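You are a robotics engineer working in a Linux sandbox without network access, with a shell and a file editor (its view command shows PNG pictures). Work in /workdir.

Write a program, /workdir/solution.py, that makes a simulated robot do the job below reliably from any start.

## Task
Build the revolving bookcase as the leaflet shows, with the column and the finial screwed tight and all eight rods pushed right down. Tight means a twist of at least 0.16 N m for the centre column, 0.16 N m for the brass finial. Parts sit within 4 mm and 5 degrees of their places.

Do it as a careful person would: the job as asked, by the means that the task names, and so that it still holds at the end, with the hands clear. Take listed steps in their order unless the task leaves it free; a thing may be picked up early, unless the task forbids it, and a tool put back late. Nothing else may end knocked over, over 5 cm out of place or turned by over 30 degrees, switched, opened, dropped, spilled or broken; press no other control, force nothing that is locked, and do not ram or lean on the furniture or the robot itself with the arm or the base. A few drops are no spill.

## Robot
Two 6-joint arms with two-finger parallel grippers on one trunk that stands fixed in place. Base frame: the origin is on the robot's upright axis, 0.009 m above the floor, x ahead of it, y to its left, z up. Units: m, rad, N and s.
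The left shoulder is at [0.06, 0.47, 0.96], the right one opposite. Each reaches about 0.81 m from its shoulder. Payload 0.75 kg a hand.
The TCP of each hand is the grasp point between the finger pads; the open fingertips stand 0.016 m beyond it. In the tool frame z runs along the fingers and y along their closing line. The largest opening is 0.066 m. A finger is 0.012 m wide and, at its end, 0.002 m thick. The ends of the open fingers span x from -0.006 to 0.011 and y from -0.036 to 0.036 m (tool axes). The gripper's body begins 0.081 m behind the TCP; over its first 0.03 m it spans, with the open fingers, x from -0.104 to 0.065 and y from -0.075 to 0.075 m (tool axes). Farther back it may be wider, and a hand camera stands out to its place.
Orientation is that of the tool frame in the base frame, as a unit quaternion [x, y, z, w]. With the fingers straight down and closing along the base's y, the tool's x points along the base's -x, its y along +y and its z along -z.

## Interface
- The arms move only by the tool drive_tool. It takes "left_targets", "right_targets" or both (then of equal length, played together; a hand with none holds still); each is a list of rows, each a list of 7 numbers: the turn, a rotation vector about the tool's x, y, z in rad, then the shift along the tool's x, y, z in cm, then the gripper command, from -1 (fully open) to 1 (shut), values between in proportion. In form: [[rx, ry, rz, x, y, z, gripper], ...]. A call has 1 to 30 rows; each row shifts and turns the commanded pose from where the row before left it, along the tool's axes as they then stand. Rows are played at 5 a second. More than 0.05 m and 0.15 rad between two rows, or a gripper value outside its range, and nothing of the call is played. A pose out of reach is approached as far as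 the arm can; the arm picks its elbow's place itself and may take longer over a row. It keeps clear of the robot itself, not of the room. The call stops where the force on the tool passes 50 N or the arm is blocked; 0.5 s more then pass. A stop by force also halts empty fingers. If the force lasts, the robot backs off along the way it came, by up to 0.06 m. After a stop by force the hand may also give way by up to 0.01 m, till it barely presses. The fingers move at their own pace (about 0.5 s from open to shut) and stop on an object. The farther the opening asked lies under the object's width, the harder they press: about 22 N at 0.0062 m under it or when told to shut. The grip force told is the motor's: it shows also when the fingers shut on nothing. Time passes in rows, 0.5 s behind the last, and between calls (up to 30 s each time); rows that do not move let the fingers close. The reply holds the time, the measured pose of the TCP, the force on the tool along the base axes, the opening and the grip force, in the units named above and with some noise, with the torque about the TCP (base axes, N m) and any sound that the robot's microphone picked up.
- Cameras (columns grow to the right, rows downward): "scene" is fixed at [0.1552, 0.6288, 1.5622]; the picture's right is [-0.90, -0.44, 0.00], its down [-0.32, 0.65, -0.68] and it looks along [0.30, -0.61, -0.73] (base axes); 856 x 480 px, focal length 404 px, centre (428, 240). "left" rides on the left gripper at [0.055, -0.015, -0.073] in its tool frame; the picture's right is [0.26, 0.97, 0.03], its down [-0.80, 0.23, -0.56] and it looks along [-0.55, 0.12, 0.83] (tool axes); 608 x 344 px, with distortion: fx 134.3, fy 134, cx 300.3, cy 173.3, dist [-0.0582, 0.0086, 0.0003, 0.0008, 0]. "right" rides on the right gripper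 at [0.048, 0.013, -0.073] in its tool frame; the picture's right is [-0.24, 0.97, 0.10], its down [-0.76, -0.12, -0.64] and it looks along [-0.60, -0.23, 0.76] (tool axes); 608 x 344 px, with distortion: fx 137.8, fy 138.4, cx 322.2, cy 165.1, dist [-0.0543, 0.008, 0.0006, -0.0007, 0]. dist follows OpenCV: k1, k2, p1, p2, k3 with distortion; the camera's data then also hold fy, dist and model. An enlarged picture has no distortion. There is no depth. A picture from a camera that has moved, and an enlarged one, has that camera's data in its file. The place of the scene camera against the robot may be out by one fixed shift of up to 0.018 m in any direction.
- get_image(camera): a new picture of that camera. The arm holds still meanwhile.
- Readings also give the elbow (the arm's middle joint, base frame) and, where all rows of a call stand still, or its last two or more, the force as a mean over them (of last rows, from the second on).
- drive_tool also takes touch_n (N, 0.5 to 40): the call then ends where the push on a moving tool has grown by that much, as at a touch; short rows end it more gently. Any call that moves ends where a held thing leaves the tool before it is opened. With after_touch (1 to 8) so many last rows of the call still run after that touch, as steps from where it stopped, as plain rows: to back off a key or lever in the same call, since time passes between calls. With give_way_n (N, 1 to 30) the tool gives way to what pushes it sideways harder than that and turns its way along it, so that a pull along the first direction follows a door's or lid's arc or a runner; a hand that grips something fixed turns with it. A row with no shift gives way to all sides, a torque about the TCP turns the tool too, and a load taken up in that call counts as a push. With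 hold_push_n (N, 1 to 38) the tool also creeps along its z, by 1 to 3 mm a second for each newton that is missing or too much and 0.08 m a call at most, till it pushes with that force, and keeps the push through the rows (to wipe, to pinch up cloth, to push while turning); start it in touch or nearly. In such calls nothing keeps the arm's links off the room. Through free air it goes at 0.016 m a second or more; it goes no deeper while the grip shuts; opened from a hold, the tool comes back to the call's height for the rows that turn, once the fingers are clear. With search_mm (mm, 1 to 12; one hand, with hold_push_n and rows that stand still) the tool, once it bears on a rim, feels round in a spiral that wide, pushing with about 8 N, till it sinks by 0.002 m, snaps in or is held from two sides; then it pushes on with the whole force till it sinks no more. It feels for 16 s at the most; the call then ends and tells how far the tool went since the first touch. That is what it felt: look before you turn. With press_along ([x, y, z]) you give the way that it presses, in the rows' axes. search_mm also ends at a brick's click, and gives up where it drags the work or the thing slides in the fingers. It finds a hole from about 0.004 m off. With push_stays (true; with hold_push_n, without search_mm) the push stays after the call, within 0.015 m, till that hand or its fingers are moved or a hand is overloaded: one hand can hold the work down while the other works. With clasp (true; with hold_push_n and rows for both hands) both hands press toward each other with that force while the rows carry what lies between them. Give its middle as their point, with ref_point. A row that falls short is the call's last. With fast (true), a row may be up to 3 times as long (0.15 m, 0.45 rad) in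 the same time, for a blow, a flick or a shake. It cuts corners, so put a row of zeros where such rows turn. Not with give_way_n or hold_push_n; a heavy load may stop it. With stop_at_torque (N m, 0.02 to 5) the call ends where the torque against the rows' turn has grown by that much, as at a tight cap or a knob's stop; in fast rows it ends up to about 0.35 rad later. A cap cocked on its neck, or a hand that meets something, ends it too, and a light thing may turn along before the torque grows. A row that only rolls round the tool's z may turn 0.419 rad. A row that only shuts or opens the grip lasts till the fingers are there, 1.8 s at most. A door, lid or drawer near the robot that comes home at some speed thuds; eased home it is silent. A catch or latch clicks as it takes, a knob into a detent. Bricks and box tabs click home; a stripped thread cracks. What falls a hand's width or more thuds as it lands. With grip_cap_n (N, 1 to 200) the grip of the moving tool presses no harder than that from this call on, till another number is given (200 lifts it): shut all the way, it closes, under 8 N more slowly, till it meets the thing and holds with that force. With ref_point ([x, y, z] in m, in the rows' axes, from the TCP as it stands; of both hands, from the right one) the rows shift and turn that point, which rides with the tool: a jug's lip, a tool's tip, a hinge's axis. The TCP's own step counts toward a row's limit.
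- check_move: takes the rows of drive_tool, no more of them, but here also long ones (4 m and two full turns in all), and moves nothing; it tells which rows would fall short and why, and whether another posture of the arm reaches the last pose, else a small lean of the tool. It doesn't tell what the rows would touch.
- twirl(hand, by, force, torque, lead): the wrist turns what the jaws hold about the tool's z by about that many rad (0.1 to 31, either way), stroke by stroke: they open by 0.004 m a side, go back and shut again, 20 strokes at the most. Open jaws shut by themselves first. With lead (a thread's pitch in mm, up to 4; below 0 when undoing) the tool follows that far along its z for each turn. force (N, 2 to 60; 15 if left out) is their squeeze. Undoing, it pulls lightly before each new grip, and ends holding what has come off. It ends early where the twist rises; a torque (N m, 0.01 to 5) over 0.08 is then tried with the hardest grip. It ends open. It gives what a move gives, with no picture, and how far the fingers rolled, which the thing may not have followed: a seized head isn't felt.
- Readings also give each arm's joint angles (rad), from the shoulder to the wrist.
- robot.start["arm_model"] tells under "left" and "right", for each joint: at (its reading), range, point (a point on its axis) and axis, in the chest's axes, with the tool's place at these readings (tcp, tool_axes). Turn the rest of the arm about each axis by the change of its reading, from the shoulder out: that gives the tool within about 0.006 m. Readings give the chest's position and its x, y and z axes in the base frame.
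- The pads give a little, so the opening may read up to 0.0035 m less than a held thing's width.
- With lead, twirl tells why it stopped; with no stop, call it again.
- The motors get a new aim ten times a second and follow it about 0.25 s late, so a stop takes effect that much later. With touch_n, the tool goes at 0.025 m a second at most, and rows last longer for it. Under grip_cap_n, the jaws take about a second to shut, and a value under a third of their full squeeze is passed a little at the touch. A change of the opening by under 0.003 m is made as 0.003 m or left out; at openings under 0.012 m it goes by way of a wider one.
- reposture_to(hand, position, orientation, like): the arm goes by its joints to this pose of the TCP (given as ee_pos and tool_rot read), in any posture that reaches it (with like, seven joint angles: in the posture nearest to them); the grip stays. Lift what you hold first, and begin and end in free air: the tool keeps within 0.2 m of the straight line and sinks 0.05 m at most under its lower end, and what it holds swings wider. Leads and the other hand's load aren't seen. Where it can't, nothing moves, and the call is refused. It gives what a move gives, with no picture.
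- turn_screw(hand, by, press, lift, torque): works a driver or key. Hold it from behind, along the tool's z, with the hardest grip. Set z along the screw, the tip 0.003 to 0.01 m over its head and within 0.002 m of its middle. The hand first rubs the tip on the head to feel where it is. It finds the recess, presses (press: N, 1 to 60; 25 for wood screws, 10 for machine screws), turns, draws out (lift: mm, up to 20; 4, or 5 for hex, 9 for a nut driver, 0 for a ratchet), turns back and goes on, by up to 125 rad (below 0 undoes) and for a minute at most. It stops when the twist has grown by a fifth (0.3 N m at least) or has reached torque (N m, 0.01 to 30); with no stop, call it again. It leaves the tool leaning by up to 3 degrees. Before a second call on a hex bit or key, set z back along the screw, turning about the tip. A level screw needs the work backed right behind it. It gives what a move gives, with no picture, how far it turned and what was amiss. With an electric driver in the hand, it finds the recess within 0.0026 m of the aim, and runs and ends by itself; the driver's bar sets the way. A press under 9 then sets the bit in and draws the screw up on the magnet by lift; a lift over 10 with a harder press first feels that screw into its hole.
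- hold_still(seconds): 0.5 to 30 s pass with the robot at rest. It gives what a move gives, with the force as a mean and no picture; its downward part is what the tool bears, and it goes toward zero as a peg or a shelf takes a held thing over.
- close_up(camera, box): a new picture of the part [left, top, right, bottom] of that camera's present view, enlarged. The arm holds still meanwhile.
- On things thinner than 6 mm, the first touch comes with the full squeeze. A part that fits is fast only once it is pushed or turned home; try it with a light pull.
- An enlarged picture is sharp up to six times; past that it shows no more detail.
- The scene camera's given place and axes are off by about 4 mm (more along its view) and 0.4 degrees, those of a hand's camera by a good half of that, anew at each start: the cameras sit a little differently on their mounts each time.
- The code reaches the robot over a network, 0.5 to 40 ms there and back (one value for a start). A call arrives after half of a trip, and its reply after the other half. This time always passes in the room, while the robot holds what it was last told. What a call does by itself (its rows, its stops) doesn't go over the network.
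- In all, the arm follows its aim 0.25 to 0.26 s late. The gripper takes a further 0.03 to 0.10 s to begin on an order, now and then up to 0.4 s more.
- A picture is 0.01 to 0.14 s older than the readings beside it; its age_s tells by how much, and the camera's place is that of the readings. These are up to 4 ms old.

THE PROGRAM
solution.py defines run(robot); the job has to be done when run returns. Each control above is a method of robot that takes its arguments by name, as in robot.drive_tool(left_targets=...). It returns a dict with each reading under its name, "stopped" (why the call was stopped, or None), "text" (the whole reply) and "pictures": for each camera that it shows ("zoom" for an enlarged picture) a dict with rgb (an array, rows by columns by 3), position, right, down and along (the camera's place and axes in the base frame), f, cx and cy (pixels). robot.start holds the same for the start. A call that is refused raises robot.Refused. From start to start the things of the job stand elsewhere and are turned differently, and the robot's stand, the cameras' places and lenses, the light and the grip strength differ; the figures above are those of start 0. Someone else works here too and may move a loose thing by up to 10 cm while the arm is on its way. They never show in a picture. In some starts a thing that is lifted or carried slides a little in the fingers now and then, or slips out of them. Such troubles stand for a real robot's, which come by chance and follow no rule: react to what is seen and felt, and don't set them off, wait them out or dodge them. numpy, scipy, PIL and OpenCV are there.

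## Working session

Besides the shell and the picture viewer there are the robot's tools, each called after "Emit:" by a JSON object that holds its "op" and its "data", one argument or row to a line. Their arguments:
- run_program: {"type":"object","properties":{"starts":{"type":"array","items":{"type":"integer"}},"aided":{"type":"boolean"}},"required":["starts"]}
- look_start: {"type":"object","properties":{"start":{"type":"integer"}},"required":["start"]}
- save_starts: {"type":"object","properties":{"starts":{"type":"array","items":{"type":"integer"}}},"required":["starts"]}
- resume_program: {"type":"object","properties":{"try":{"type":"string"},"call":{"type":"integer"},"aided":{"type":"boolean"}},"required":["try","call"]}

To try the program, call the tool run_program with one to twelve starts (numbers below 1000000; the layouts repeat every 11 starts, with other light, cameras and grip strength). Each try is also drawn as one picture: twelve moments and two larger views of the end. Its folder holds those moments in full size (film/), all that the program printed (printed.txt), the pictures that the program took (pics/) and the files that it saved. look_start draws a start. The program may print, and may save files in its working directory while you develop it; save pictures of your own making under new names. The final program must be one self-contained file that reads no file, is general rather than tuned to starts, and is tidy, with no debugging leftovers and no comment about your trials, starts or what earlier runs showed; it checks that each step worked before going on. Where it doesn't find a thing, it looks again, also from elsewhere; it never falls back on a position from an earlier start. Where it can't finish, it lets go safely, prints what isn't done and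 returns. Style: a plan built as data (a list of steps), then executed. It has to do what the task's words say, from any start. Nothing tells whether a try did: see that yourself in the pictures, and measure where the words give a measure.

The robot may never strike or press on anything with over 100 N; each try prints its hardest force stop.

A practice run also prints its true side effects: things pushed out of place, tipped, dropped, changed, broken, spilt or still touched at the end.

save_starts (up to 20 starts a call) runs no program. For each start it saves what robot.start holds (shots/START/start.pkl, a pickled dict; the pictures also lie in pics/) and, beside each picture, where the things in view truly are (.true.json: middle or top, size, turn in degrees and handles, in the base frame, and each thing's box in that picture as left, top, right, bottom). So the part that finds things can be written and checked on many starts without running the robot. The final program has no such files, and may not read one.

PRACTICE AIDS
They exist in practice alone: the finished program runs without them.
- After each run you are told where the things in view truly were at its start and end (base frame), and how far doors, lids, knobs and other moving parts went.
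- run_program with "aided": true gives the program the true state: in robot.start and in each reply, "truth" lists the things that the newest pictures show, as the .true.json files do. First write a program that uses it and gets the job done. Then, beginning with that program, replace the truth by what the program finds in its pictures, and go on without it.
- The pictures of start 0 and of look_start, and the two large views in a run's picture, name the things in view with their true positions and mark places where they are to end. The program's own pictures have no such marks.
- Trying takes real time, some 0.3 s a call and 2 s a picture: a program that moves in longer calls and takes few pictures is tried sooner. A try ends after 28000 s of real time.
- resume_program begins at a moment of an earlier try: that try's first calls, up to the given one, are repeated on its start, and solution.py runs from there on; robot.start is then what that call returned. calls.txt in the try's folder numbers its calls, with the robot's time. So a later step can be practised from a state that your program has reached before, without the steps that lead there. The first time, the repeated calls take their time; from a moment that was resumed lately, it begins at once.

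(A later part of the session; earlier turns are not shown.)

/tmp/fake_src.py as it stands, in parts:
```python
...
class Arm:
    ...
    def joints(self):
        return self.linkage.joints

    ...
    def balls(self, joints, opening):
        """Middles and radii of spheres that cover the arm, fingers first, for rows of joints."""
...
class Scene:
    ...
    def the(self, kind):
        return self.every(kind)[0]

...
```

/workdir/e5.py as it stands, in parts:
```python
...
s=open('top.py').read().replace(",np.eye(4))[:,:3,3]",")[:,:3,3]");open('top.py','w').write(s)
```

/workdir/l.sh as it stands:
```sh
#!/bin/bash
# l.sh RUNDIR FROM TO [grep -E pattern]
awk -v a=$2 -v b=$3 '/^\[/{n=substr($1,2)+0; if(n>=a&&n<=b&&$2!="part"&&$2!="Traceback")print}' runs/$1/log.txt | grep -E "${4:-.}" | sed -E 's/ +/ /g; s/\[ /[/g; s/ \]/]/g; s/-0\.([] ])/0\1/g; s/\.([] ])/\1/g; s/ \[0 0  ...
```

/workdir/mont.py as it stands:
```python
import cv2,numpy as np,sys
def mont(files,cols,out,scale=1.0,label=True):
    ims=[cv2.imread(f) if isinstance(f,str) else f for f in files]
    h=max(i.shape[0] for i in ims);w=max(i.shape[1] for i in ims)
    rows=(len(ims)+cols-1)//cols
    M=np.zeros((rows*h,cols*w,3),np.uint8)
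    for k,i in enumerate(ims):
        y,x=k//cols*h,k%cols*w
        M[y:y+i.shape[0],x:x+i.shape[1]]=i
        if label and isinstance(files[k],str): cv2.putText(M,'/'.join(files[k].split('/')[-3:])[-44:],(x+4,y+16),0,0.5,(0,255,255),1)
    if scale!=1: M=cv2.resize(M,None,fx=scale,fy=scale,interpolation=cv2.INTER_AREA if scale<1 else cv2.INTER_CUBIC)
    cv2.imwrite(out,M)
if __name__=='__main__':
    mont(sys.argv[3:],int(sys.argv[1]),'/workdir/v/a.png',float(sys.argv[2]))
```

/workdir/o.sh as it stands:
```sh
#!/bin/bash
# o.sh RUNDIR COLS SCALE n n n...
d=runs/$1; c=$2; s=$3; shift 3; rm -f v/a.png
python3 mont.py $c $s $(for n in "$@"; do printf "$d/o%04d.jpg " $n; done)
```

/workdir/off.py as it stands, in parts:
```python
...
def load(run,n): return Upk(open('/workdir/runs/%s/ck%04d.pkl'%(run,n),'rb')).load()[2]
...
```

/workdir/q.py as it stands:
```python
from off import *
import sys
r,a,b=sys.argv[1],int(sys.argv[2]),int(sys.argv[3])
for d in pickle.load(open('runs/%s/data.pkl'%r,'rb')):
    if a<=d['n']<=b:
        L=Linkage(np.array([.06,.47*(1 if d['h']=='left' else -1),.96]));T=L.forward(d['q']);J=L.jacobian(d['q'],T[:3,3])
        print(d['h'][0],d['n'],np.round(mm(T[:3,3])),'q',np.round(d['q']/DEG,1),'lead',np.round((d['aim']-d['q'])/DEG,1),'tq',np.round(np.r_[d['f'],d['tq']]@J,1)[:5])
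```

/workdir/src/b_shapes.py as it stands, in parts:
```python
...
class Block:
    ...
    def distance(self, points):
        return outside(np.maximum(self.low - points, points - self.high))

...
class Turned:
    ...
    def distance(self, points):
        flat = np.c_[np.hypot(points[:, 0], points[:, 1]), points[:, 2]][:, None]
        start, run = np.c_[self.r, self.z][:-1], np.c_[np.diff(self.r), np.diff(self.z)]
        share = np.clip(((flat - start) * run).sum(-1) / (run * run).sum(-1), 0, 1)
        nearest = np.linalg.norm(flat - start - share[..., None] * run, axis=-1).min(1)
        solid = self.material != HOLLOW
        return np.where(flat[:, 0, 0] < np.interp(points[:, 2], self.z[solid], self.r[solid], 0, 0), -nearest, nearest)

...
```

```bash
cd /workdir && ./l.sh 039_start297 860 935 'STEP|SETB|take|sink|YIE|press|release|shortfall|skew|obs|glide|trim' | head -90
```

```text
[860] obs right top .61 (.61 n113 s.4) (.60 n120 s.4) [0 -.1 .1]
[861] obs scene top .98 (.98 n291 s1.4) [-.2 -.2 -.1] [-.1 0 0]
[862] obs left top .93 (.93 n212 s1.3) [0 0 -.1] [.1 0 0]
[875] trim 13 off [.6 0 4.5]
[878] sink True {'swinging': True} miss [-.6 -1.3 2.3] push -6 [-6, -5, -5] F [-2.6 -4.3 -5.2]
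[882] sink False {} miss [-3.1 -5 -22.4] push -5 [-4, 2, -2, 12] F [-3.4 -7.9 12.1]
[884] obs right top .09 (.09 n114 s.5) (.51 n117 s2.8)
[885] obs scene top .54 (.09 n312 s.5) (.64 n281 s2.5)
[886] obs left top .88 (.88 n194 s2.6) [-.7 -1.7 -1.6] [-12.9 4.8 -1.2]
[886] shortfall 18.8
[887] glide right [337.8 26.3 985.3] miss [-1.1 -2.6 -3.5] [-.7 .2 -.2] F [2.8 4.2 -5.8] w 36.7 
[888] glide right [337.8 26.3 985.3] miss [-.2 -1.4 -2.4] [-.3 .3 .3] F [2.6 3.8 -5.5] w 36.7 
[889] obs right column hidden (.00 n0 s.0)
[890] obs scene column hidden (.00 n0 s.0)
[891] obs left column hidden (.31 n23 s.4) (.45 n11 s.9)
[893] obs scene shelf .71 (.71 n394 s.2) (.71 n394 s.2) [-.1 0 0]
[893] obs left shelf .73 (.73 n97 s.7) (.74 n96 s1.0) [.1 .1 0]
[894] obs right top .71 (.71 n106 s2.7) (.71 n107 s.8) [-.6 -1.7 1] [-.4 0 .1]
[895] obs scene top .97 (.97 n373 s2.9) [-1.1 -2.3 -.2] [.1 -.1 -.5]
[896] obs left top .92 (.92 n186 s.8) [0 0 -.1]
[899] trim 3 off [-.2 .4 8.3]
[902] sink True {'swinging': True} miss [-1.2 -.7 -.3] push -3 [1, -3, 4] F [-2.5 -3.4 4.1]
[910] sink False {} miss [-2.3 -3.4 -1.5] push 4 [3, -2, 0, 2, 5, 11, 9, 14] F [-3 -5.8 14.1]
[912] obs right top .54 (.55 n100 s1.6) (.60 n102 s1.6)
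[913] obs scene top .11 (.11 n378 s1.4) (.45 n393 s4.0)
[914] obs left top .54 (.08 n146 s.5) (.70 n141 s3.5)
[915] obs right top .54 (.61 n104 s1.7) (.59 n111 s.7)
[916] obs scene top .99 (.49 n395 s4.3) (.99 n393 s2.4) [-.2 -.7 -3.2] [-1.8 .9 -12.5]
[917] obs left top .91 (.91 n172 s1.9) [-.7 -2.8 2.5] [.1 .1 -.1]
[917] shortfall -1.2
[917] release at [1.3 .3 -.9] tilt .2
[931] YIELDS [4 -4.5 -5.3]
[931] trim 14 off [1.5 -.3 1]
[934] glide right [333.4 36.7 960.2] miss [5 -3.7 -1.2] [-.4 0 -.4] F [2.2 -.2 -1.1] w 64.1 
```

```bash
cd /workdir && ./l.sh 039_start298 820 1000 'STEP|SETB|take|sink|YIE|press|release|shortfall|skew|glide|trim|revolve|gauged|right ' | grep -v obs | head -70; ./l.sh 039_start298 1000 1900 'STEP|SETB|revolve|skew|release' | head -70
```

```text
[820] trim 2 off [.2 .5 .3]
[822] jaws right 31.9 moved [-.1 -.5 0] F [-1 -2.6 -1.1]
[823] glide right [276.3 46.7 973.4] miss [1.5 .1 2.9] [.2 0 .1] F [-2.9 -6.1 -2.1] w 31.9 
[825] right [359.3 94 780.8] left 2.91 dir [-44 -63 -64] [68.7 0 95.5] q [-23 34 91 -53 77 -56]
[827] travel right [437.3 -264.2 981] miss [2.2 -2 1.7] q [2 24 103 76 91 -101] cpu .0
[831] glide left [407.8 164.4 890.3] miss [.2 -1 2.8] [.1 -.6 -.2] F [2 -.5 .2] w 29.8 
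[832] glide left [407.8 164.4 890.3] miss [-.3 -1 3.5] [-.3 -.2 -.1] F [-.1 .2 -.9] w 29.8 
[833] glide left [407.8 164.4 890.3] miss [1.1 0 2.4] [-.1 -.6 .3] F [.4 -.1 -1] w 29.8 
[834] glide left [398.2 150.6 876.2] miss [.4 -.4 4] [-.4 -.7 .1] F [.1 .1 1.3] w 29.8 
[835] glide left [398.2 150.6 876.2] miss [.8 -.3 3.2] [.1 -.1 -.1] F [3.7 -1.6 -1.3] w 29.8 
[836] glide left [398.2 150.6 876.2] miss [-.1 -.3 1.7] [-.2 -.4 -.1] F [-.2 0 -1.9] w 29.8 
[837] trim 1 off [.2 .3 -1.3]
[841] glide left [424.4 188.4 917.6] miss [1.2 -.9 .3] [.3 -.3 -.2] F [-.4 -.3 -2] w 29.8 
[845] gauged partition [44.7 25.2 7] tilt 4.6
[847] gauged partition [-25.3 45.2 6.5] tilt 4.6
[848] gauged partition [-44.8 -25.6 6.1] tilt .4
[850] gauged partition [25.4 -44.3 6.2] tilt .2
[850] right [359 94.2 780.2] left 2.91 dir [-44 -63 -64] [68.7 0 95.5] q [-23 34 91 -53 77 -56]
[853] glide left [407.6 164.6 889.8] miss [-1.3 -1.3 -.3] [-.2 .6 .2] F [.4 -.1 1.2] w 29.8 
[854] glide left [407.6 164.6 889.8] miss [.2 -.7 .5] [-.3 0 .3] F [.2 0 .9] w 29.8 
[855] glide left [398 150.8 875.6] miss [-.5 .5 0] [.2 .2 -.1] F [.5 .1 1.1] w 29.8 
[856] trim 1 off [-.7 .2 -1]
[860] glide left [423 188.8 916.8] miss [.2 .3 .3] [.1 -.5 -.2] F [-.1 -.4 -1.7] w 29.8 
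[863] gauged partition [44.6 25.5 6] tilt .1
[865] gauged partition [-25.1 45.2 6.7] tilt 4.7
[866] gauged partition [-44.9 -25.7 6.2] tilt .4
[868] gauged partition [25.6 -44.4 6.3] tilt .2
[868] revolve 20
[868] take partition [349.8 -13.6 779.4] right 1.05 dir [-34 0 -94] [1.6 0 154.2]
[872] travel right [349.9 -15.2 983.7] miss [-.6 0 9.6] q [57 24 75 2 63 2] cpu .0
[874] glide right [349.5 -15 968.6] miss [-.5 -.6 2.9] [.2 -.3 .2] F [1.8 3.6 .8] w 31.9 
[876] glide right [349.5 -15 937.6] miss [-6.9 -8.6 -27.7] [-3.5 2.1 .5] F [3.7 2.2 27.8] w 31.6 
[877] YIELDS [3.7 2.2 27.8]
[877] SETBACK the hand met something settle <- seize <- revolve <- present <- straighten <- act
[881] jaws right 53.6 moved [2.6 -3.2 -1.3] F [1.6 -.3 8.2]
[882] glide right [358.6 -10.3 1014.1] miss [3.9 3.3 21] [2.5 -1.6 -.1] F [-.6 -1 -1.8] w 53.9 
[884] STEP 12 partitions upright t 1504 cpu 74
[885] gauged partition [44.7 25.3 7.3] tilt 4.5
[887] gauged partition [-25.2 45.3 7] tilt 4.1
[888] gauged partition [-44.9 -25.6 7.2] tilt .2
[890] gauged partition [25.6 -44.7 7.3] tilt .3
[890] right [362 94.1 780.5] left 2.9 dir [-47 -60 -64] [68.7 0 95.5] q [-24 36 86 -51 81 -56]
[892] travel right [426.4 -285.5 969.4] miss [.9 1.6 5.4] q [-2 24 108 77 91 -105] cpu .0
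[896] glide left [414.9 161.4 890.1] miss [-1.4 -.1 .5] [-.3 .3 -.3] F [.7 -.1 1.2] w 29.8 
[897] glide left [404.5 148.1 876] miss [.5 -.7 -.2] [.1 -.3 -.2] F [.4 -.2 1.1] w 29.8 
[899] trim 2 off [.2 .1 1]
[903] glide left [433.4 184.5 918.9] miss [-.3 .6 -2.7] [.3 -.1 -.1] F [-.3 -.2 -1.8] w 29.8 
[906] gauged partition [44.8 25.5 6.4] tilt .0
[908] gauged partition [-24.8 45.3 6.7] tilt 4.7
[909] gauged partition [-44.7 -25.8 6.5] tilt .3
[911] gauged partition [25.7 -44.3 6.5] tilt .2
[911] revolve 20
[911] take partition [346.6 -13.2 779.8] right 1.05 dir [-34 0 -94] [1.6 0 154.2]
[915] travel right [346.5 -14.4 984] miss [.7 1.3 8.8] q [58 24 75 0 64 7] cpu .0
[917] glide right [346.2 -14.2 968.9] miss [-1.1 -2.1 -2] [-.1 .3 0] F [2 3.5 .9] w 31.9 
[919] glide right [346.1 -14.3 938] miss [-6.5 -8.4 -27.3] [-3.7 1.9 .7] F [2.5 2.5 27.3] w 31.9 
[920] YIELDS [2.5 2.5 27.3]
[920] SETBACK the hand met something settle <- seize <- revolve <- present <- straighten <- act
[924] jaws right 53.6 moved [2.2 -3.1 -1.5] F [1.6 -.5 8.3]
[925] glide right [354.3 -9.3 1014] miss [3.5 2.3 17.9] [2.6 -1.3 -.4] F [-.9 -1.1 -1.7] w 53.9 
[927] STEP 12 partitions upright t 1573 cpu 78
[928] gauged partition [45 25.4 6.6] tilt 4.4
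[930] gauged partition [-24.9 45.2 7.4] tilt 4.6
[931] gauged partition [-44.7 -25.8 7.2] tilt .0
[932] gauged partition [25.7 -44.4 7.1] tilt .2
[932] revolve 40
[932] take partition [343.9 -12.5 780.5] right 1.06 dir [-34 0 -94] [1.6 0 154.2]
[933] travel right [343 -13.7 984.8] miss [-.3 .7 5.4] q [59 23 75 0 64 11] cpu .0
[935] glide right [342.9 -13.7 969.9] miss [.2 -1.1 4.6] [.3 -.2 .1] F [.6 .2 2.9] w 31.9 
[937] glide right [342.9 -13.7 939] miss [-5.3 -6.4 -25.7] [-3.1 2 .4] F [1.8 2.6 25.5] w 31.9 
[1065] release at [1.2 1.9 0] tilt .1
[1074] skew -.2
[1075] STEP 14 rod 1 pushed down t 1757 cpu 87
[1142] release at [.6 -2.7 -3.3] tilt .7
[1154] skew .4
[1157] STEP 15 rod 2 pushed down t 1858 cpu 89
[1243] release at [1.5 1.4 -7.7] tilt 1.7
[1253] skew -1.4
[1256] STEP 16 rod 3 pushed down t 1958 cpu 94
[1256] revolve -68
[1273] skew .3
[1284] skew -1.1
[1355] release at [-.1 1.5 -1.8] tilt .6
[1368] skew -.3
[1371] STEP 17 rod 4 pushed down t 2114 cpu 98
[1449] release at [.6 -3.4 -3.7] tilt 1.3
[1456] skew .6
[1457] STEP 18 rod 5 pushed down t 2213 cpu 101
[1457] revolve -94
[1475] skew 2.3
[1484] skew .7
[1551] release at [-.3 -.6 .1] tilt .5
[1562] skew .2
[1565] STEP 19 rod 6 pushed down t 2362 cpu 106
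[1640] release at [-2.5 3.8 -2.3] tilt .2
[1651] skew -.3
[1652] STEP 20 rod 7 pushed down t 2469 cpu 108
[1652] revolve -93
[1672] skew 1.5
[1683] skew .8
[1884] SETBACK the rod does not find its hole in the shelf plunge <- insert_rod <- act
[1888] skew -.7
[1894] skew -.2
[1894] STEP 20 rod 7 pushed down t 2701 cpu 121
```

```bash
cd /workdir && ./l.sh 039_start298 868 884 | head -40; ./o.sh 039_start298 2 1.0 875 878 879 880
```

```text
[868] obs scene partition .96 (.96 n188 s.8) [.1 .1 .1] [.2 -.1 0]
[868] gauged partition [25.6 -44.4 6.3] tilt .2
[868] revolve 20
[868] take partition [349.8 -13.6 779.4] right 1.05 dir [-34 0 -94] [1.6 0 154.2]
[870] travel left [473.7 338.9 882.6] miss [-.6 2.3 -.6] q [7 51 80 -66 109 113] cpu .0
[872] travel right [349.9 -15.2 983.7] miss [-.6 0 9.6] q [57 24 75 2 63 2] cpu .0
[873] obs right partition .98 (.98 n144 s1.3) [-.1 -.1 -.1] [-.1 -.1 .1]
[874] glide right [349.5 -15 968.6] miss [-.5 -.6 2.9] [.2 -.3 .2] F [1.8 3.6 .8] w 31.9 
[875] obs right partition .96 (.96 n147 s.4) [.1 0 0]
[876] glide right [349.5 -15 937.6] miss [-6.9 -8.6 -27.7] [-3.5 2.1 .5] F [3.7 2.2 27.8] w 31.6 
[877] YIELDS [3.7 2.2 27.8]
[877] SETBACK the hand met something settle <- seize <- revolve <- present <- straighten <- act
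[879] obs scene shelf .70 (.70 n345 s.7) (.69 n345 s.6) [0 -.2 0] [0 0 -.3]
[879] obs right shelf .68 (.68 n78 s.6) (.74 n75 s.6) [.1 .1 0] [0 0 .1]
[881] jaws right 53.6 moved [2.6 -3.2 -1.3] F [1.6 -.3 8.2]
[882] glide right [358.6 -10.3 1014.1] miss [3.9 3.3 21] [2.5 -1.6 -.1] F [-.6 -1 -1.8] w 53.9 
[884] obs scene shelf .75 (.75 n326 s2.3) [.2 0 0] [0 0 -3.6]
[884] obs left shelf .65 (.65 n87 s.8) (.65 n88 s.7) [-.2 .1 0]
[884] STEP 12 partitions upright t 1504 cpu 74[ WARN:0@0.028] global loadsave.cpp:275 findDecoder imread_('runs/039_start298/o0878.jpg'): can't open/read file: check file path/integrity
[ WARN:0@0.029] global loadsave.cpp:275 findDecoder imread_('runs/039_start298/o0880.jpg'): can't open/read file: check file path/integrity
Traceback (most recent call last):
  File "/workdir/mont.py", line 14, in <module>
    mont(sys.argv[3:],int(sys.argv[1]),'/workdir/v/a.png',float(sys.argv[2]))
    ~~~~^^^^^^^^^^^^^^^^^^^^^^^^^^^^^^^^^^^^^^^^^^^^^^^^^^^^^^^^^^^^^^^^^^^^^
  File "/workdir/mont.py", line 4, in mont
    h=max(i.shape[0] for i in ims);w=max(i.shape[1] for i in ims)
  File "/workdir/mont.py", line 4, in <genexpr>
    h=max(i.shape[0] for i in ims);w=max(i.shape[1] for i in ims)
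          ^^^^^^^
AttributeError: 'NoneType' object has no attribute 'shape'
```

View /workdir/v/a.png

```text
The path /workdir/v/a.png does not exist. Please provide a valid path.
```

```bash
cd /workdir && ./o.sh 039_start298 2 0.8 873 875 879 884; python3 q.py 039_start298 872 882
```

```text
r 872 [346. -18. 974.] q [57.  24.1 74.6  2.2 63.4  1.8] lead [-0.3  0.1 -0.4  0.9  0.3 -0.4] tq [ 0.1  0.5  1.3 -0.   0.8]
r 874 [346. -18. 966.] q [56.8 24.1 76.4  2.9 61.1  1.8] lead [-0.1 -1.6  0.6  0.  -0.4 -0.2] tq [ 0.2 -0.4 -1.2  0.1 -0.7]
r 876 [353. -10. 965.] q [56.7 23.5 78.6  2.7 55.1  2.2] lead [ 0.3  2.6  2.3 -0.1  0.3 -0.4] tq [ -1.  -15.2 -11.3   0.3  -2.9]
r 877 [352. -10. 965.] q [56.8 23.4 78.6  2.5 55.3  2.5] lead [-0.   0.1 -0.   0.1 -0.2 -0.4] tq [ 0.1 -8.3 -5.3  0.4 -1.1]
r 880 [352. -10. 965.] q [56.8 23.4 78.6  2.5 55.3  2.6] lead [-0.  -0.   0.   0.1 -0.  -0.1] tq [-0.1 -7.7 -5.5  0.3 -1.4]
r 881 [355. -14. 964.] q [56.5 23.5 78.6  2.1 55.7  3. ] lead [ 0.2 -0.1  0.   0.5 -0.4 -0.6] tq [-0.9 -4.6 -3.3 -0.1 -0.9]
r 882 [350. -16. 993.] q [56.7 23.4 72.3  2.2 65.   2.8] lead [ 0.  -2.4 -1.6  0.1 -0.2 -0.2] tq [-0.1  0.9  0.8  0.   0.3]
```

View /workdir/v/a.png

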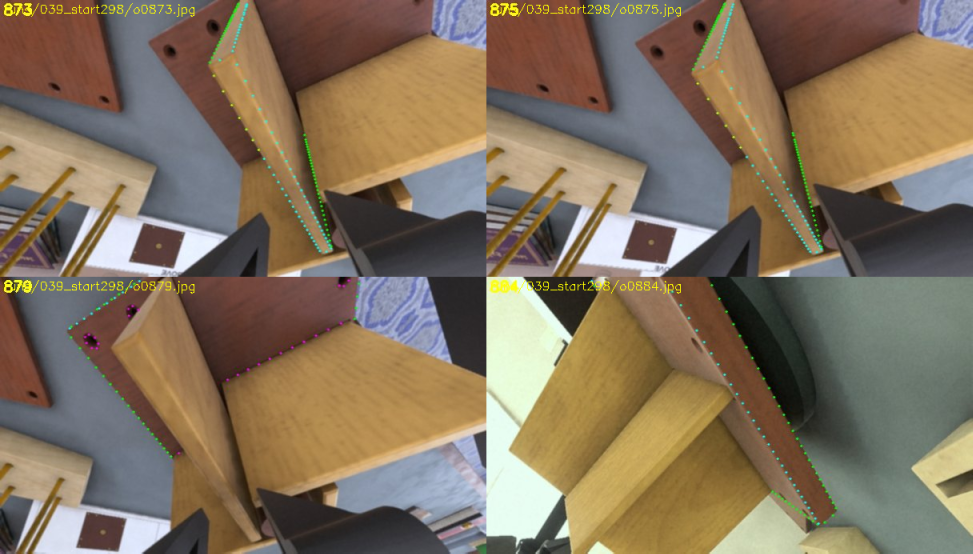

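```bash
cd /workdir && sed -n 1,140p src/b_shapes.py
```

```text
# ---------------------------------------------------------------- shapes (in mm, at nominal size)

RED, OAK, PINE, BRASS, POLISHED, IRON, STEEL, GLARE, HOLLOW, HAND = range(10)
WOODS = RED, OAK, PINE
OUTLINE, OVERLAP, CREASE, RIM = range(4)


def edge_rows(points, tangents, outward, kind, material):
    """Edge samples as rows: point, tangent, outward direction, kind of edge, material."""
    rows = np.empty((len(points), 11))
    rows[:, :3], rows[:, 3:6], rows[:, 6:9], rows[:, 9], rows[:, 10] = points, tangents, outward, kind, material
    return rows


def line_rows(a, b, outward, kind, material, spacing):
    count = int(np.clip(round(norm(b - a) / spacing), 0, 160))
    share = (np.arange(count) + 0.5) / max(count, 1)
    return edge_rows(a + share[:, None] * (b - a), unit(b - a), outward, kind, material)


def outside(excess):
    """Signed distance from a box, given by how much a point exceeds it along each axis."""
    return np.linalg.norm(np.maximum(excess, 0), axis=-1) + np.minimum(excess.max(-1), 0)


class Block:
    """A box with bevelled edges."""

    def __init__(self, low, high, material, bevel=1.0):
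        self.low, self.high = np.array(low, float), np.array(high, float)
        self.material, self.bevel = material, bevel

    def corners(self):
        return np.array([np.where([i & 1, i & 2, i & 4], self.high, self.low) for i in range(8)])

    def skin(self):
        ticks = [np.linspace(a, b, 2 + int((b - a) / 24)) for a, b in zip(self.low, self.high)]
        return np.stack(np.meshgrid(*ticks), -1).reshape(-1, 3)

    def distance(self, points):
        return outside(np.maximum(self.low - points, points - self.high))

    def edges(self, eye, spacing):
        middle, half = (self.low + self.high) / 2, (self.high - self.low) / 2 - self.bevel
        rows = []
        for k in range(3):
            along, first, second = np.roll(np.eye(3), -k, axis=0)
            for a, b in ((first, second), (first, -second), (-first, second), (-first, -second)):
                core = middle + (a + b) * half
                faces = [face for face in (a, b) if (eye - core) @ face > self.bevel]
                if faces:
                    outward = unit(np.cross(along, eye - core))
                    outward *= np.sign(outward @ (a + b)) or 1
                    kind, bulge = (OUTLINE, outward) if len(faces) == 1 else (CREASE, unit(a + b))
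                    grazing = unit(eye - core) @ min(faces, key=lambda face: face @ outward) < 0.2
                    ends = core + self.bevel * bulge + np.outer([-1, 1], along * half)
                    rows.append(line_rows(*ends, outward, kind, GLARE if grazing else self.material, spacing))
        return rows

    def hit(self, eye, rays):
        rays = np.where(np.abs(rays) < 1e-12, 1e-12, rays)
        a, b = (self.low - eye) / rays, (self.high - eye) / rays
        near, far = np.minimum(a, b).max(1), np.maximum(a, b).min(1)
        return np.where((near < far) & (near > 0), near, np.inf), np.full(len(rays), self.material)


class Turned:
    """A solid of revolution about z; the profile lists radius, height and the material from there on."""

    def __init__(self, *profile):
        self.r, self.z, self.material = np.array(profile, float).T
        self.normal = unit(np.c_[np.diff(self.z), -np.diff(self.r)])

    def corners(self):
        ring = np.array([heading(a) for a in np.arange(8) * np.pi / 4])
        return np.concatenate([r * ring + z * EZ for r, z in zip(self.r, self.z)])

    def skin(self):
        heights = np.linspace(self.z.min(), self.z.max(), 2 + int(np.ptp(self.z) / 15))[1:-1]
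        return np.concatenate([self.corners(), heights[:, None] * EZ])

    def distance(self, points):
        flat = np.c_[np.hypot(points[:, 0], points[:, 1]), points[:, 2]][:, None]
        start, run = np.c_[self.r, self.z][:-1], np.c_[np.diff(self.r), np.diff(self.z)]
        share = np.clip(((flat - start) * run).sum(-1) / (run * run).sum(-1), 0, 1)
        nearest = np.linalg.norm(flat - start - share[..., None] * run, axis=-1).min(1)
        solid = self.material != HOLLOW
        return np.where(flat[:, 0, 0] < np.interp(points[:, 2], self.z[solid], self.r[solid], 0, 0), -nearest, nearest)

    def edges(self, eye, spacing):
        away, facing = max(norm(eye[:2]), 1e-6), bearing(eye)
        rows = []
        for i, (out, up) in enumerate(self.normal):
            if out > 0.05 and self.material[i] != HOLLOW:
                limit = (self.r[i] - up / out * (eye[2] - self.z[i])) / away
                for side in (1, -1) if abs(limit) < 1 else ():
                    radial = heading(facing + side * np.arccos(limit))
                    a, b = (self.r[j] * radial + self.z[j] * EZ for j in (i, i + 1))
                    grazing = norm(np.cross(unit(eye - a), unit(b - a))) ** 2 * spacing < 0.08 * self.r[i] * (self.material[i] == RED)
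                    rows.append(line_rows(a, b, out * radial + up * EZ, OUTLINE, GLARE if grazing else self.material[i], spacing))
            if i and self.r[i] > 0 and self.normal[i - 1, 0] * up - self.normal[i - 1, 1] * out > 0:
                rows.append(self.ridge(i, eye, spacing))
        return rows

    def ridge(self, i, eye, spacing):
        count = int(np.clip(2 * np.pi * self.r[i] / spacing, 8, 240))
        angle = np.arange(count) * 2 * np.pi / count
        radial = np.c_[np.cos(angle), np.sin(angle), np.zeros(count)]
        points = self.r[i] * radial + self.z[i] * EZ
        before, after = (out * radial + up * EZ for out, up in self.normal[i - 1:i + 1])
        first, second = (((eye - points) * n).sum(1) > 0 for n in (before, after))
        tangents = np.cross(EZ, radial)
        if self.material[i] == HOLLOW:
            return edge_rows(points, tangents, -radial, RIM, self.material[i - 1])[first]
        if self.material[i - 1] == HOLLOW:
            return edge_rows(points, tangents, -radial, RIM, self.material[i])[second]
        rows = edge_rows(points, tangents, before + after, np.where(first & second, CREASE, OUTLINE),
                         np.where(first, self.material[i - 1], self.material[i]))
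        return rows[first | second if self.normal[i - 1] @ self.normal[i] < 0.5 else first ^ second]

    def hit(self, eye, rays):
        out, up = self.normal.T
        r0, r1, z0, z1 = self.r[:-1], self.r[1:], self.z[:-1], self.z[1:]
        rise = np.where(np.abs(rays[:, 2:]) < 1e-12, 1e-12, rays[:, 2:])
        aa, ab, bb = (rays[:, :2] ** 2).sum(1)[:, None], (rays[:, :2] @ eye[:2])[:, None], eye[:2] @ eye[:2]
        flat = np.abs(out) < 0.02
        slope = -up / np.where(flat, 1, out)
        base = r0 + slope * (eye[2] - z0)
        a, b, c = aa - (slope * rise) ** 2, ab - base * slope * rise, bb - base ** 2
        with np.errstate(invalid="ignore", divide="ignore"):
            reach = np.where(flat, (z0 - eye[2]) / rise, (-b - np.sign(out) * np.sqrt(b * b - a * c)) / a)
            height, radius = eye[2] + reach * rise, np.sqrt(aa * reach ** 2 + 2 * ab * reach + bb)
            inside = np.where(flat, (radius - r0) * (radius - r1), (height - z0) * (height - z1)) <= 0
            reach = np.where(inside & (reach > 0), reach, np.inf)
        return reach.min(1), self.material[reach.argmin(1)]


class Recesses:
```

```bash
cd /workdir && cat off.py; ls runs/039_start298/ck* | head -40; ls runs/039_start298/pics | awk -F_ '$1>=870 && $1<=885' | head
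```

```text
"""offline helpers: src + z_dev loaded, checkpoints and saved pictures"""
import sys,glob,os,json
src=''.join(open(f).read() for f in sorted(glob.glob('/workdir/src/*.py')))+open('/workdir/z_dev.py').read()
open('/tmp/off_src.py','w').write(src)
exec(compile(src,'/tmp/off_src.py','exec'),globals())
from mont import mont
np.set_printoptions(precision=2)
D.log=open('/tmp/off_log.txt','w')
def load(run,n): return Upk(open('/workdir/runs/%s/ck%04d.pkl'%(run,n),'rb')).load()[2]
def zooms(run): return sorted(glob.glob('/workdir/runs/%s/pics/*zoom.png'%run),key=lambda f:int(os.path.basename(f).split('_')[0]))
def pic(f):
    p=json.load(open(f[:-3]+'json'));p['rgb']=cv2.imread(f)[:,:,::-1];return p
def draw(view,bodies,others=(),k=1,spacing=5):
    im=cv2.resize(np.clip(view.rgb,0,255).astype(np.uint8)[:,:,::-1],None,fx=k,fy=k,interpolation=cv2.INTER_CUBIC).copy()
    for b in bodies:
        e=Edges(view,b,[o for o in list(bodies)+list(others) if o is not b],spacing)
        if not len(e): continue
        e.scan(4);off,sc=e.match(1.5)
        for p,o,s in zip(e.pixels,off,sc):
            g=(abs(o)<1.5)*ramp(s,.1,.35)
            cv2.circle(im,tuple(int(x) for x in np.round(((p+0.5)*k-0.5)*16)),16,(0,int(255*g),int(255*(1-g))),-1,cv2.LINE_AA,4)
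    return im
class Cam:
    def __init__(s,o): s.gains,s.frame,s.name,s.place=o['gains'],o['frame'],o['cam'],o['frame'][:3,3]
def observations(run):
    out=[];f=open('/workdir/runs/%s/obs.pkl'%run,'rb');Z=zooms(run)
    while True:
        try: out.append(Upk(f).load())
        except EOFError: break
    fs=[json.load(open(z[:-3]+'json'))['f'] for z in Z]
    for k0 in range(len(Z)):
        if all(o['k']+k0<len(Z) and abs(fs[o['k']+k0]-o['f'])<.2 for o in out[:20]): break
    else: raise Exception('no match %d %d'%(len(Z),out[-1]['k']))
    out=[o for o in out if o['k']+k0<len(Z)]
    for o in out: o['file']=Z[o['k']+k0];o['run']=run
    return out
def view_of(o): return View(pic(o['file']),Cam(o))
def screens_of(o): return [Body(k,F.astype(float),s) for k,F,s in o['screens']]
runs/039_start298/ck0000.pkl
runs/039_start298/ck0017.pkl
runs/039_start298/ck0091.pkl
runs/039_start298/ck0122.pkl
runs/039_start298/ck0206.pkl
runs/039_start298/ck0224.pkl
runs/039_start298/ck0282.pkl
runs/039_start298/ck0340.pkl
runs/039_start298/ck0496.pkl
runs/039_start298/ck0552.pkl
runs/039_start298/ck0604.pkl
runs/039_start298/ck0660.pkl
runs/039_start298/ck0727.pkl
runs/039_start298/ck0877.pkl
runs/039_start298/ck0884.pkl
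runs/039_start298/ck0920.pkl
runs/039_start298/ck0927.pkl
runs/039_start298/ck0938.pkl
runs/039_start298/ck0945.pkl
runs/039_start298/ck0957.pkl
runs/039_start298/ck0964.pkl
runs/039_start298/ck0990.pkl
runs/039_start298/ck1075.pkl
runs/039_start298/ck1157.pkl
runs/039_start298/ck1256.pkl
runs/039_start298/ck1371.pkl
runs/039_start298/ck1457.pkl
runs/039_start298/ck1565.pkl
runs/039_start298/ck1652.pkl
runs/039_start298/ck1884.pkl
runs/039_start298/ck1894.pkl
runs/039_start298/ck1942.pkl
runs/039_start298/ck1952.pkl
runs/039_start298/ck1954.pkl
runs/039_start298/ck1964.pkl
runs/039_start298/ck1974.pkl
runs/039_start298/ck1984.pkl
runs/039_start298/ck1986.pkl
runs/039_start298/ck1996.pkl
runs/039_start298/ck1999.pkl
870_zoom.json
870_zoom.png
876_zoom.json
876_zoom.png
877_zoom.json
877_zoom.png
883_zoom.json
883_zoom.png
884_zoom.json
884_zoom.png
```

```bash
cd /workdir && sed -n 165,239p src/b_shapes.py; timeout 100 python3 - <<'E'
from off import *
j=load('039_start298',877);s=j.scene
for p in s.parts:
    if p.kind in('column','partition','shelf'): print(p.kind,p.place*1e3,np.degrees(p.yaw),p.size)
a=s.arms[1];print(a.name,a.tool.frame)
pts,r=a.balls(a.joints[None],.032)
col=s.the('column')
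print((col.distance(pts[0])-r)[:16]*1e3)
print(pts[0][[0,8]]*1e3)
E
python3 mont.py 1 1.5 runs/039_start298/pics/884_zoom.png
```

```text
        self.shape, self.place = shape, place

    def corners(self):
        return self.shape.corners() + self.place

    def distance(self, points):
        return self.shape.distance(points - self.place)

    def edges(self, eye, spacing):
        return [rows + np.r_[self.place, np.zeros(8)] for rows in self.shape.edges(eye - self.place, spacing)]

    def hit(self, eye, rays):
        return self.shape.hit(eye - self.place, rays)


class Hull:
    """A convex piece of the robot, which only hides things."""

    def __init__(self, points):
        self.points, self.planes = np.array(points, float), ConvexHull(points).equations

    def corners(self):
        return self.points

    def hit(self, eye, rays):
        slope = rays @ self.planes[:, :3].T
        reach = -(self.planes @ np.r_[eye, 1]) / np.where(np.abs(slope) < 1e-12, 1e-12, slope)
        near, far = np.where(slope < 0, reach, 0).max(1), np.where(slope < 0, np.inf, reach).min(1)
        return np.where(near < far, near, np.inf), np.full(len(rays), HAND)


def finger(*sections):
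    """A stretch of a finger from cross-sections: z, least x, greatest x, inner y, outer y."""
    return Hull([(x, y, z) for z, *span in sections for x in span[:2] for y in span[2:]])


SPINS = np.arange(0, 360, 15) * DEG
ANY_TURN = np.array([upright((0, 0, 0), spin) for spin in SPINS])
QUARTERS = ANY_TURN[::6]
ROD_HOLES = np.array([apply(quarter, hole) for quarter in QUARTERS for hole in ([98.3, 57.1, 0], [98.3, 98.3, 0])])
GROOVES = QUARTERS @ pose([44.6, 25.7, 0])
RACK_SLOTS = [pose([x, y, 6]) for x in (-70, 70) for y in (-24, 24)]
STAND_HOLES = [pose([x, y, 6]) for x in (-75, -25, 25, 75) for y in (-23, 23)]

SHAPES = {
    "foot": [Turned((0, 0, IRON), (80.2, 0, IRON), (80.2, 9.8, IRON), (54.7, 15.3, IRON), (22, 20.5, IRON), (22, 26, IRON),
                    (6, 26, STEEL), (6, 75.7, STEEL), (3.8, 77, STEEL), (3.8, 87.5, STEEL), (2.8, 88.5, STEEL), (0, 88.5, STEEL))],
    "ring": [Turned((6.4, 0, BRASS), (20, 0, BRASS), (21, 1, BRASS), (21, 9, BRASS), (20, 10, BRASS),
                    (6.4, 10, HOLLOW), (6.4, 0, HOLLOW))],
    "shelf": [Block([-110, -110, 0], [110, 110, 16.5], RED, 0.6),
              Turned((19, 16.5, RED), (19, 39, RED), (18, 40, RED), (6.3, 40, HOLLOW), (6.3, 16.5, HOLLOW))],
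    "column": [Turned((3.9, 12, HOLLOW), (3.9, 0, RED), (17.8, 0, RED), (17.8, 15.1, RED), (13.7, 21.5, RED),
                      (15.6, 59.3, RED), (13.6, 98.3, RED), (17.7, 104.6, RED), (17.7, 130, RED), (5.8, 130, STEEL),
                      (5.8, 157, STEEL), (3.6, 158.5, STEEL), (3.6, 169, STEEL), (2.6, 170, STEEL), (0, 170, STEEL))],
    "partition": [Block([-60, -4, 0], [60, 4, 161], OAK, 0.6)],
    "top": [Block([-110, -110, 0], [110, 110, 10], RED, 0.6),
            Turned((18.7, 10, RED), (18.7, 27, RED), (17.7, 28, RED), (6.2, 28, HOLLOW), (6.2, 10, HOLLOW))],
    "rod": [Turned((0, 0, POLISHED), (1.2, 0, POLISHED), (2.9, 4, POLISHED), (2.9, 172.5, POLISHED), (7, 172.5, POLISHED),
                   (7, 185, POLISHED), (0, 189, POLISHED))],
    "finial": [Turned((0, 0, POLISHED), (14.5, 0, POLISHED), (14.5, 12.5, POLISHED), (13.5, 12.5, POLISHED),
                      (6, 18, POLISHED), (8.5, 23, POLISHED), (1.6, 31.5, POLISHED), (0, 31.5, POLISHED))],
    "rack": [Block([-140.2, -41.8, 0], [140.2, 41.8, 30.6], PINE)],
    "stand": [Block([-100.5, -42.7, 0], [100.5, 42.7, 37.7], PINE)],
    "plinth": [Block([-400, -600, 785], [175, 600, 835], HAND)],
    "link": [Block([-36, -36, -30], [36, 36, 335], HAND)],
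    "palm": [Block([-22, -76, -104], [22, 76, -71], HAND), Block([-116, -25, -140], [-30, 25, -95], HAND),
             Block([-36, -36, -200], [36, 36, -100], HAND)],
}
for side, name in ((1, "finger"), (-1, "thumb")):
    sections = np.array([(17, -3.5, 9.5, -0.7, 2), (-30, -20.5, 19.5, 4, 23), (-42, -25, 28, 5, 26),
                         (-56, -28, 29, 6.5, 26), (-75, -20, 20, 6.5, 26)]) * [1, 1, 1, side, side]
    SHAPES[name] = [finger(*sections[:2]), finger(*sections[1:])]
HOLDERS = {"rack": ("partition", RACK_SLOTS), "stand": ("rod", STAND_HOLES)}
MARKS = {"shelf": [Recesses(16.5, 4.4, 16.3)], "top": [Recesses(9.5, 3.3)]}
CORNERS = {kind: np.concatenate([shape.corners() for shape in shapes]) for kind, shapes in SHAPES.items()}
shelf [353.96  40.6  772.93] 55.81791397975532 1.0521284365101427
partition [358.24  94.44 779.22] 55.63888278268091 1.0521284365101427
partition [299.8   45.51 780.05] 145.89185167557508 1.0521284365101427
partition [349.81 -13.8  779.36] -124.47692839411327 1.0521284365101427
partition [407.79  36.6  779.56] -34.204166710952194 1.0521284365101427
column [353.7   40.94 816.51] 0.1918947755590324 1.0521284365101427
right [[-0.53 -0.82  0.23  0.36]
 [-0.75  0.58  0.33 -0.01]
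 [-0.4   0.01 -0.92  0.97]
 [ 0.    0.    0.    1.  ]]
[13.84 16.61 23.83 27.3  40.32 33.62 56.65 52.44 35.62 39.81 45.98 56.51 61.73 62.9  79.22 75.24]
[[342.21   4.77 954.27]
 [371.62 -15.99 953.98]]
```

View /workdir/v/a.png

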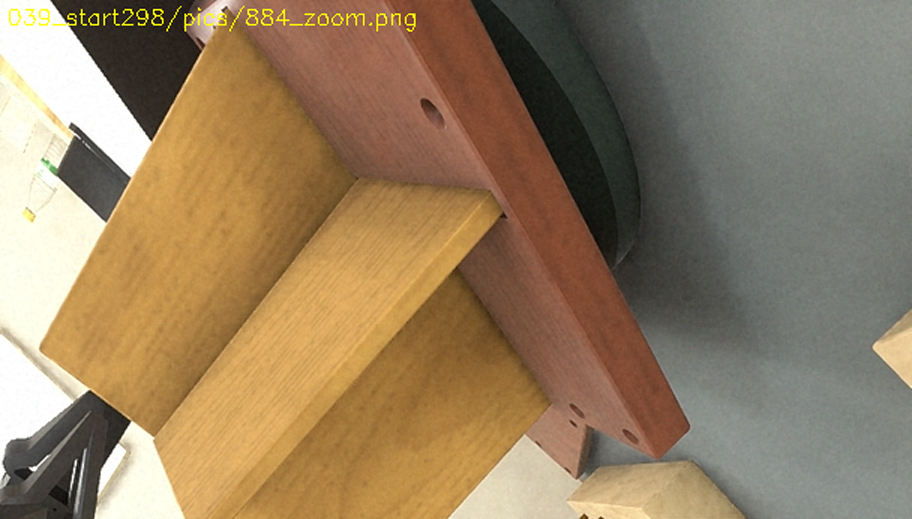

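```bash
cd /workdir && ./l.sh 039_start298 1684 1800 'STEP|SETB|take|sink|YIE|press|release|shortfall|skew|glide|trim|revolve|gauged|obs.* rod' | head -90
```

```text
[1686] obs right rod .91 (.91 n111 s1.4) [.2 .8 0] [.4 0 0]
[1687] glide right [623.6 -185.7 977.4] miss [-1.2 0 -.7] [.2 .2 .1] F [.6 .8 1.4] w 33.5 
[1688] obs right rod .93 (.93 n112 s.5) [.1 .1 0]
[1689] glide right [623.6 -185.6 946.3] miss [-.3 -.2 -.8] [-.2 0 -.1] F [.9 .6 1.6] w 33.5 
[1690] obs right rod .85 (.85 n117 s.7) [.1 0 0]
[1693] trim 3 off [-1 0 -1.5]
[1695] glide right [622.9 -186 990.8] miss [3.7 1.8 8.3] [.4 -.6 .1] F [.2 -.2 -3.2] w 13.6 
[1696] glide right [622.9 -186 990.8] miss [2.3 1.5 3.1] [.4 -.2 -.1] F [.5 .3 -2.6] w 13.6 
[1697] obs right rod .92 (.92 n101 s.8) [3.3 2.6 0] [.8 -1 0]
[1698] obs scene rod .96 (.96 n112 s.7) [-.9 -.3 -.2] [-.1 .3 0]
[1699] obs left rod 1.00 (1.00 n36 s.7) [.3 .1 -.1] [0 -.1 0]
[1705] obs right rod .96 (.96 n112 s.5) [0 .8 0] [.2 0 0]
[1706] obs scene rod hidden (.00 n0 s.0)
[1707] obs left rod .97 (.97 n104 s.5) [-.1 -.1 -.1]
[1708] glide right [240 15.2 1177.7] miss [-.9 1.4 -1] [.2 .2 -.2] F [2.6 4.8 2.8] w 13.6 
[1709] glide right [240 15.2 1169.7] miss [-1.1 1.5 1.8] [.4 .2 0] F [2.8 4.8 2] w 13.6 
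[1710] glide right [240 15.2 1169.7] miss [-.9 -.9 1.2] [-.2 .1 .3] F [2.2 4.2 1.8] w 13.6 
[1714] obs right rod .95 (.95 n114 s.8) [.1 1.3 .1] [.4 0 0]
[1715] obs scene rod hidden (.00 n0 s.0)
[1716] obs left rod .95 (.95 n107 s.9) [-.1 -.9 -.1] [-.3 0 0]
[1724] trim 8 off [-.5 0 6.2]
[1728] sink True {'swinging': True} miss [-.8 1.1 -.2] push -0 [-1, -1, -1, -1] F [-.9 -1.2 -1.1]
[1730] obs right rod .93 (.93 n109 s.3) [.1 .4 0] [.1 0 0]
[1731] obs scene rod hidden (.00 n0 s.0)
[1732] obs left rod .95 (.95 n94 s.6) [-.1 -.6 .1] [-.2 0 0]
[1732] shortfall -1.8
[1734] glide right [239.3 11.7 994.7] miss [-.4 -2.3 -2] [0 .1 -.1] F [.4 .5 1.3] w 13.6 
[1735] glide right [239.3 11.7 994.7] miss [.8 -1 .5] [-.1 0 0] F [2.6 4.2 -.8] w 13.6 
[1739] obs right rod .54 (.55 n53 s1.0) (.71 n38 s1.5)
[1740] obs scene rod hidden (.00 n0 s.0)
[1741] obs left rod .86 (.86 n67 s.5) [-3.2 4.5 -.1] [1.5 1 -.4]
[1742] glide right [239.2 12.4 995.2] miss [-.3 .5 1.6] [0 .2 0] F [-1.7 -3.5 -1.7] w 13.6 
[1746] obs right rod .86 (.63 n54 s2.1) (.86 n47 s.9) [3.4 10.4 .7] [3 -1.1 .7]
[1747] obs scene rod hidden (.00 n0 s.0)
[1748] obs left rod .87 (.37 n87 s1.7) (.87 n86 s.9) [-5.7 -5.1 -.8] [-1.5 1.8 -.7]
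[1749] glide right [239 12.4 995.5] miss [1.3 .7 0] [.4 -.2 .2] F [-1.3 -3.5 -1.5] w 13.6 
[1753] obs right rod .59 (.59 n49 s1.0) (.66 n52 s.6) [-.9 .8 .3] [.1 .3 .1]
[1754] obs scene rod hidden (.00 n0 s.0)
[1755] obs left rod .87 (.87 n89 s.6) [.1 0 .2] [.1 0 -.1]
[1758] sink False {'swinging': True} miss [1.5 -4.6 -11.3] push -1 [0, 3, 5] F [-1.9 -2.8 5.1]
[1760] obs right rod .61 (.61 n43 s.3) (.61 n45 s.3) [.3 -.2 0] [-.1 -.1 0]
[1761] obs scene rod hidden (.00 n0 s.0)
[1762] obs left rod .91 (.91 n92 s.5) [.1 .3 -.1] [.1 0 0]
[1762] shortfall 9.2
[1763] glide right [239 12.1 995.1] miss [1.1 -1.9 -.6] [-.3 -.1 0] F [2.2 4 -.6] w 13.6 
[1764] glide right [239 12.1 995.1] miss [-.4 2.8 .6] [.4 0 -.3] F [1 2.5 -1.8] w 13.6 
[1765] glide right [239 12.1 995.1] miss [-.2 0 .2] [0 .1 0] F [1.4 2.5 -.9] w 13.6 
[1769] obs right rod .49 (.49 n51 s.3) (.47 n52 s.4)
[1770] obs scene rod hidden (.00 n0 s.0)
[1771] obs left rod .84 (.84 n90 s.5) [.1 .6 -.1] [.2 0 0]
[1774] sink False {'swinging': True} miss [1.1 -3.6 -10.3] push -1 [2, 3, 6] F [-1.1 -2.1 5.9]
[1776] obs right rod .65 (.65 n44 s1.0) (.68 n48 s.5) [.9 -.7 0] [-.2 -.3 .1]
[1777] obs scene rod hidden (.00 n0 s.0)
[1778] obs left rod .88 (.88 n91 s1.5) [-.4 -.5 -.1] [-.1 .1 0]
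[1778] shortfall 8.3
[1779] glide right [239.1 12 995.1] miss [.6 -.9 -.5] [-.1 -.2 -.1] F [2.2 4.2 -1.3] w 13.6 
[1783] obs right rod .61 (.61 n51 s.9) (.64 n49 s.7) [.2 -1.6 0] [-.5 -.1 0]
[1784] obs scene rod hidden (.00 n0 s.0)
[1785] obs left rod .84 (.84 n93 s.5) [-.1 -.1 0]
[1788] sink False {'swinging': True} miss [.1 -1.4 -10.6] push -2 [0, 2, 6] F [-1.4 -2.2 5.4]
[1790] obs right rod .86 (.60 n49 s.6) (.86 n47 s.9) [7.2 .4 .1] [0 -2.2 .9]
[1791] obs scene rod hidden (.00 n0 s.0)
[1792] obs left rod .89 (.39 n92 s1.9) (.89 n93 s1.0) [-8.3 1.1 -.3] [.5 2.5 -1]
[1792] shortfall 8.4
[1793] glide right [239 12.1 995.3] miss [.5 -1.5 -1.4] [-.4 0 -.3] F [2.2 3.7 -.8] w 13.6 
[1794] glide right [239 12.1 995.3] miss [.2 -.2 -.6] [-.1 .1 .2] F [-1 -1.5 -.7] w 13.6 
[1798] obs right rod .51 (.51 n50 s1.4) (.46 n54 s.5)
[1799] obs scene rod hidden (.00 n0 s.0)
[1800] obs left rod .86 (.86 n90 s.7) [-.5 .4 -.1] [.3 .2 -.1]
```

```bash
cd /workdir && ./o.sh 039_start298 2 0.9 1739 1741 1746 1748 1783 1785
```

```text
(no output)
```

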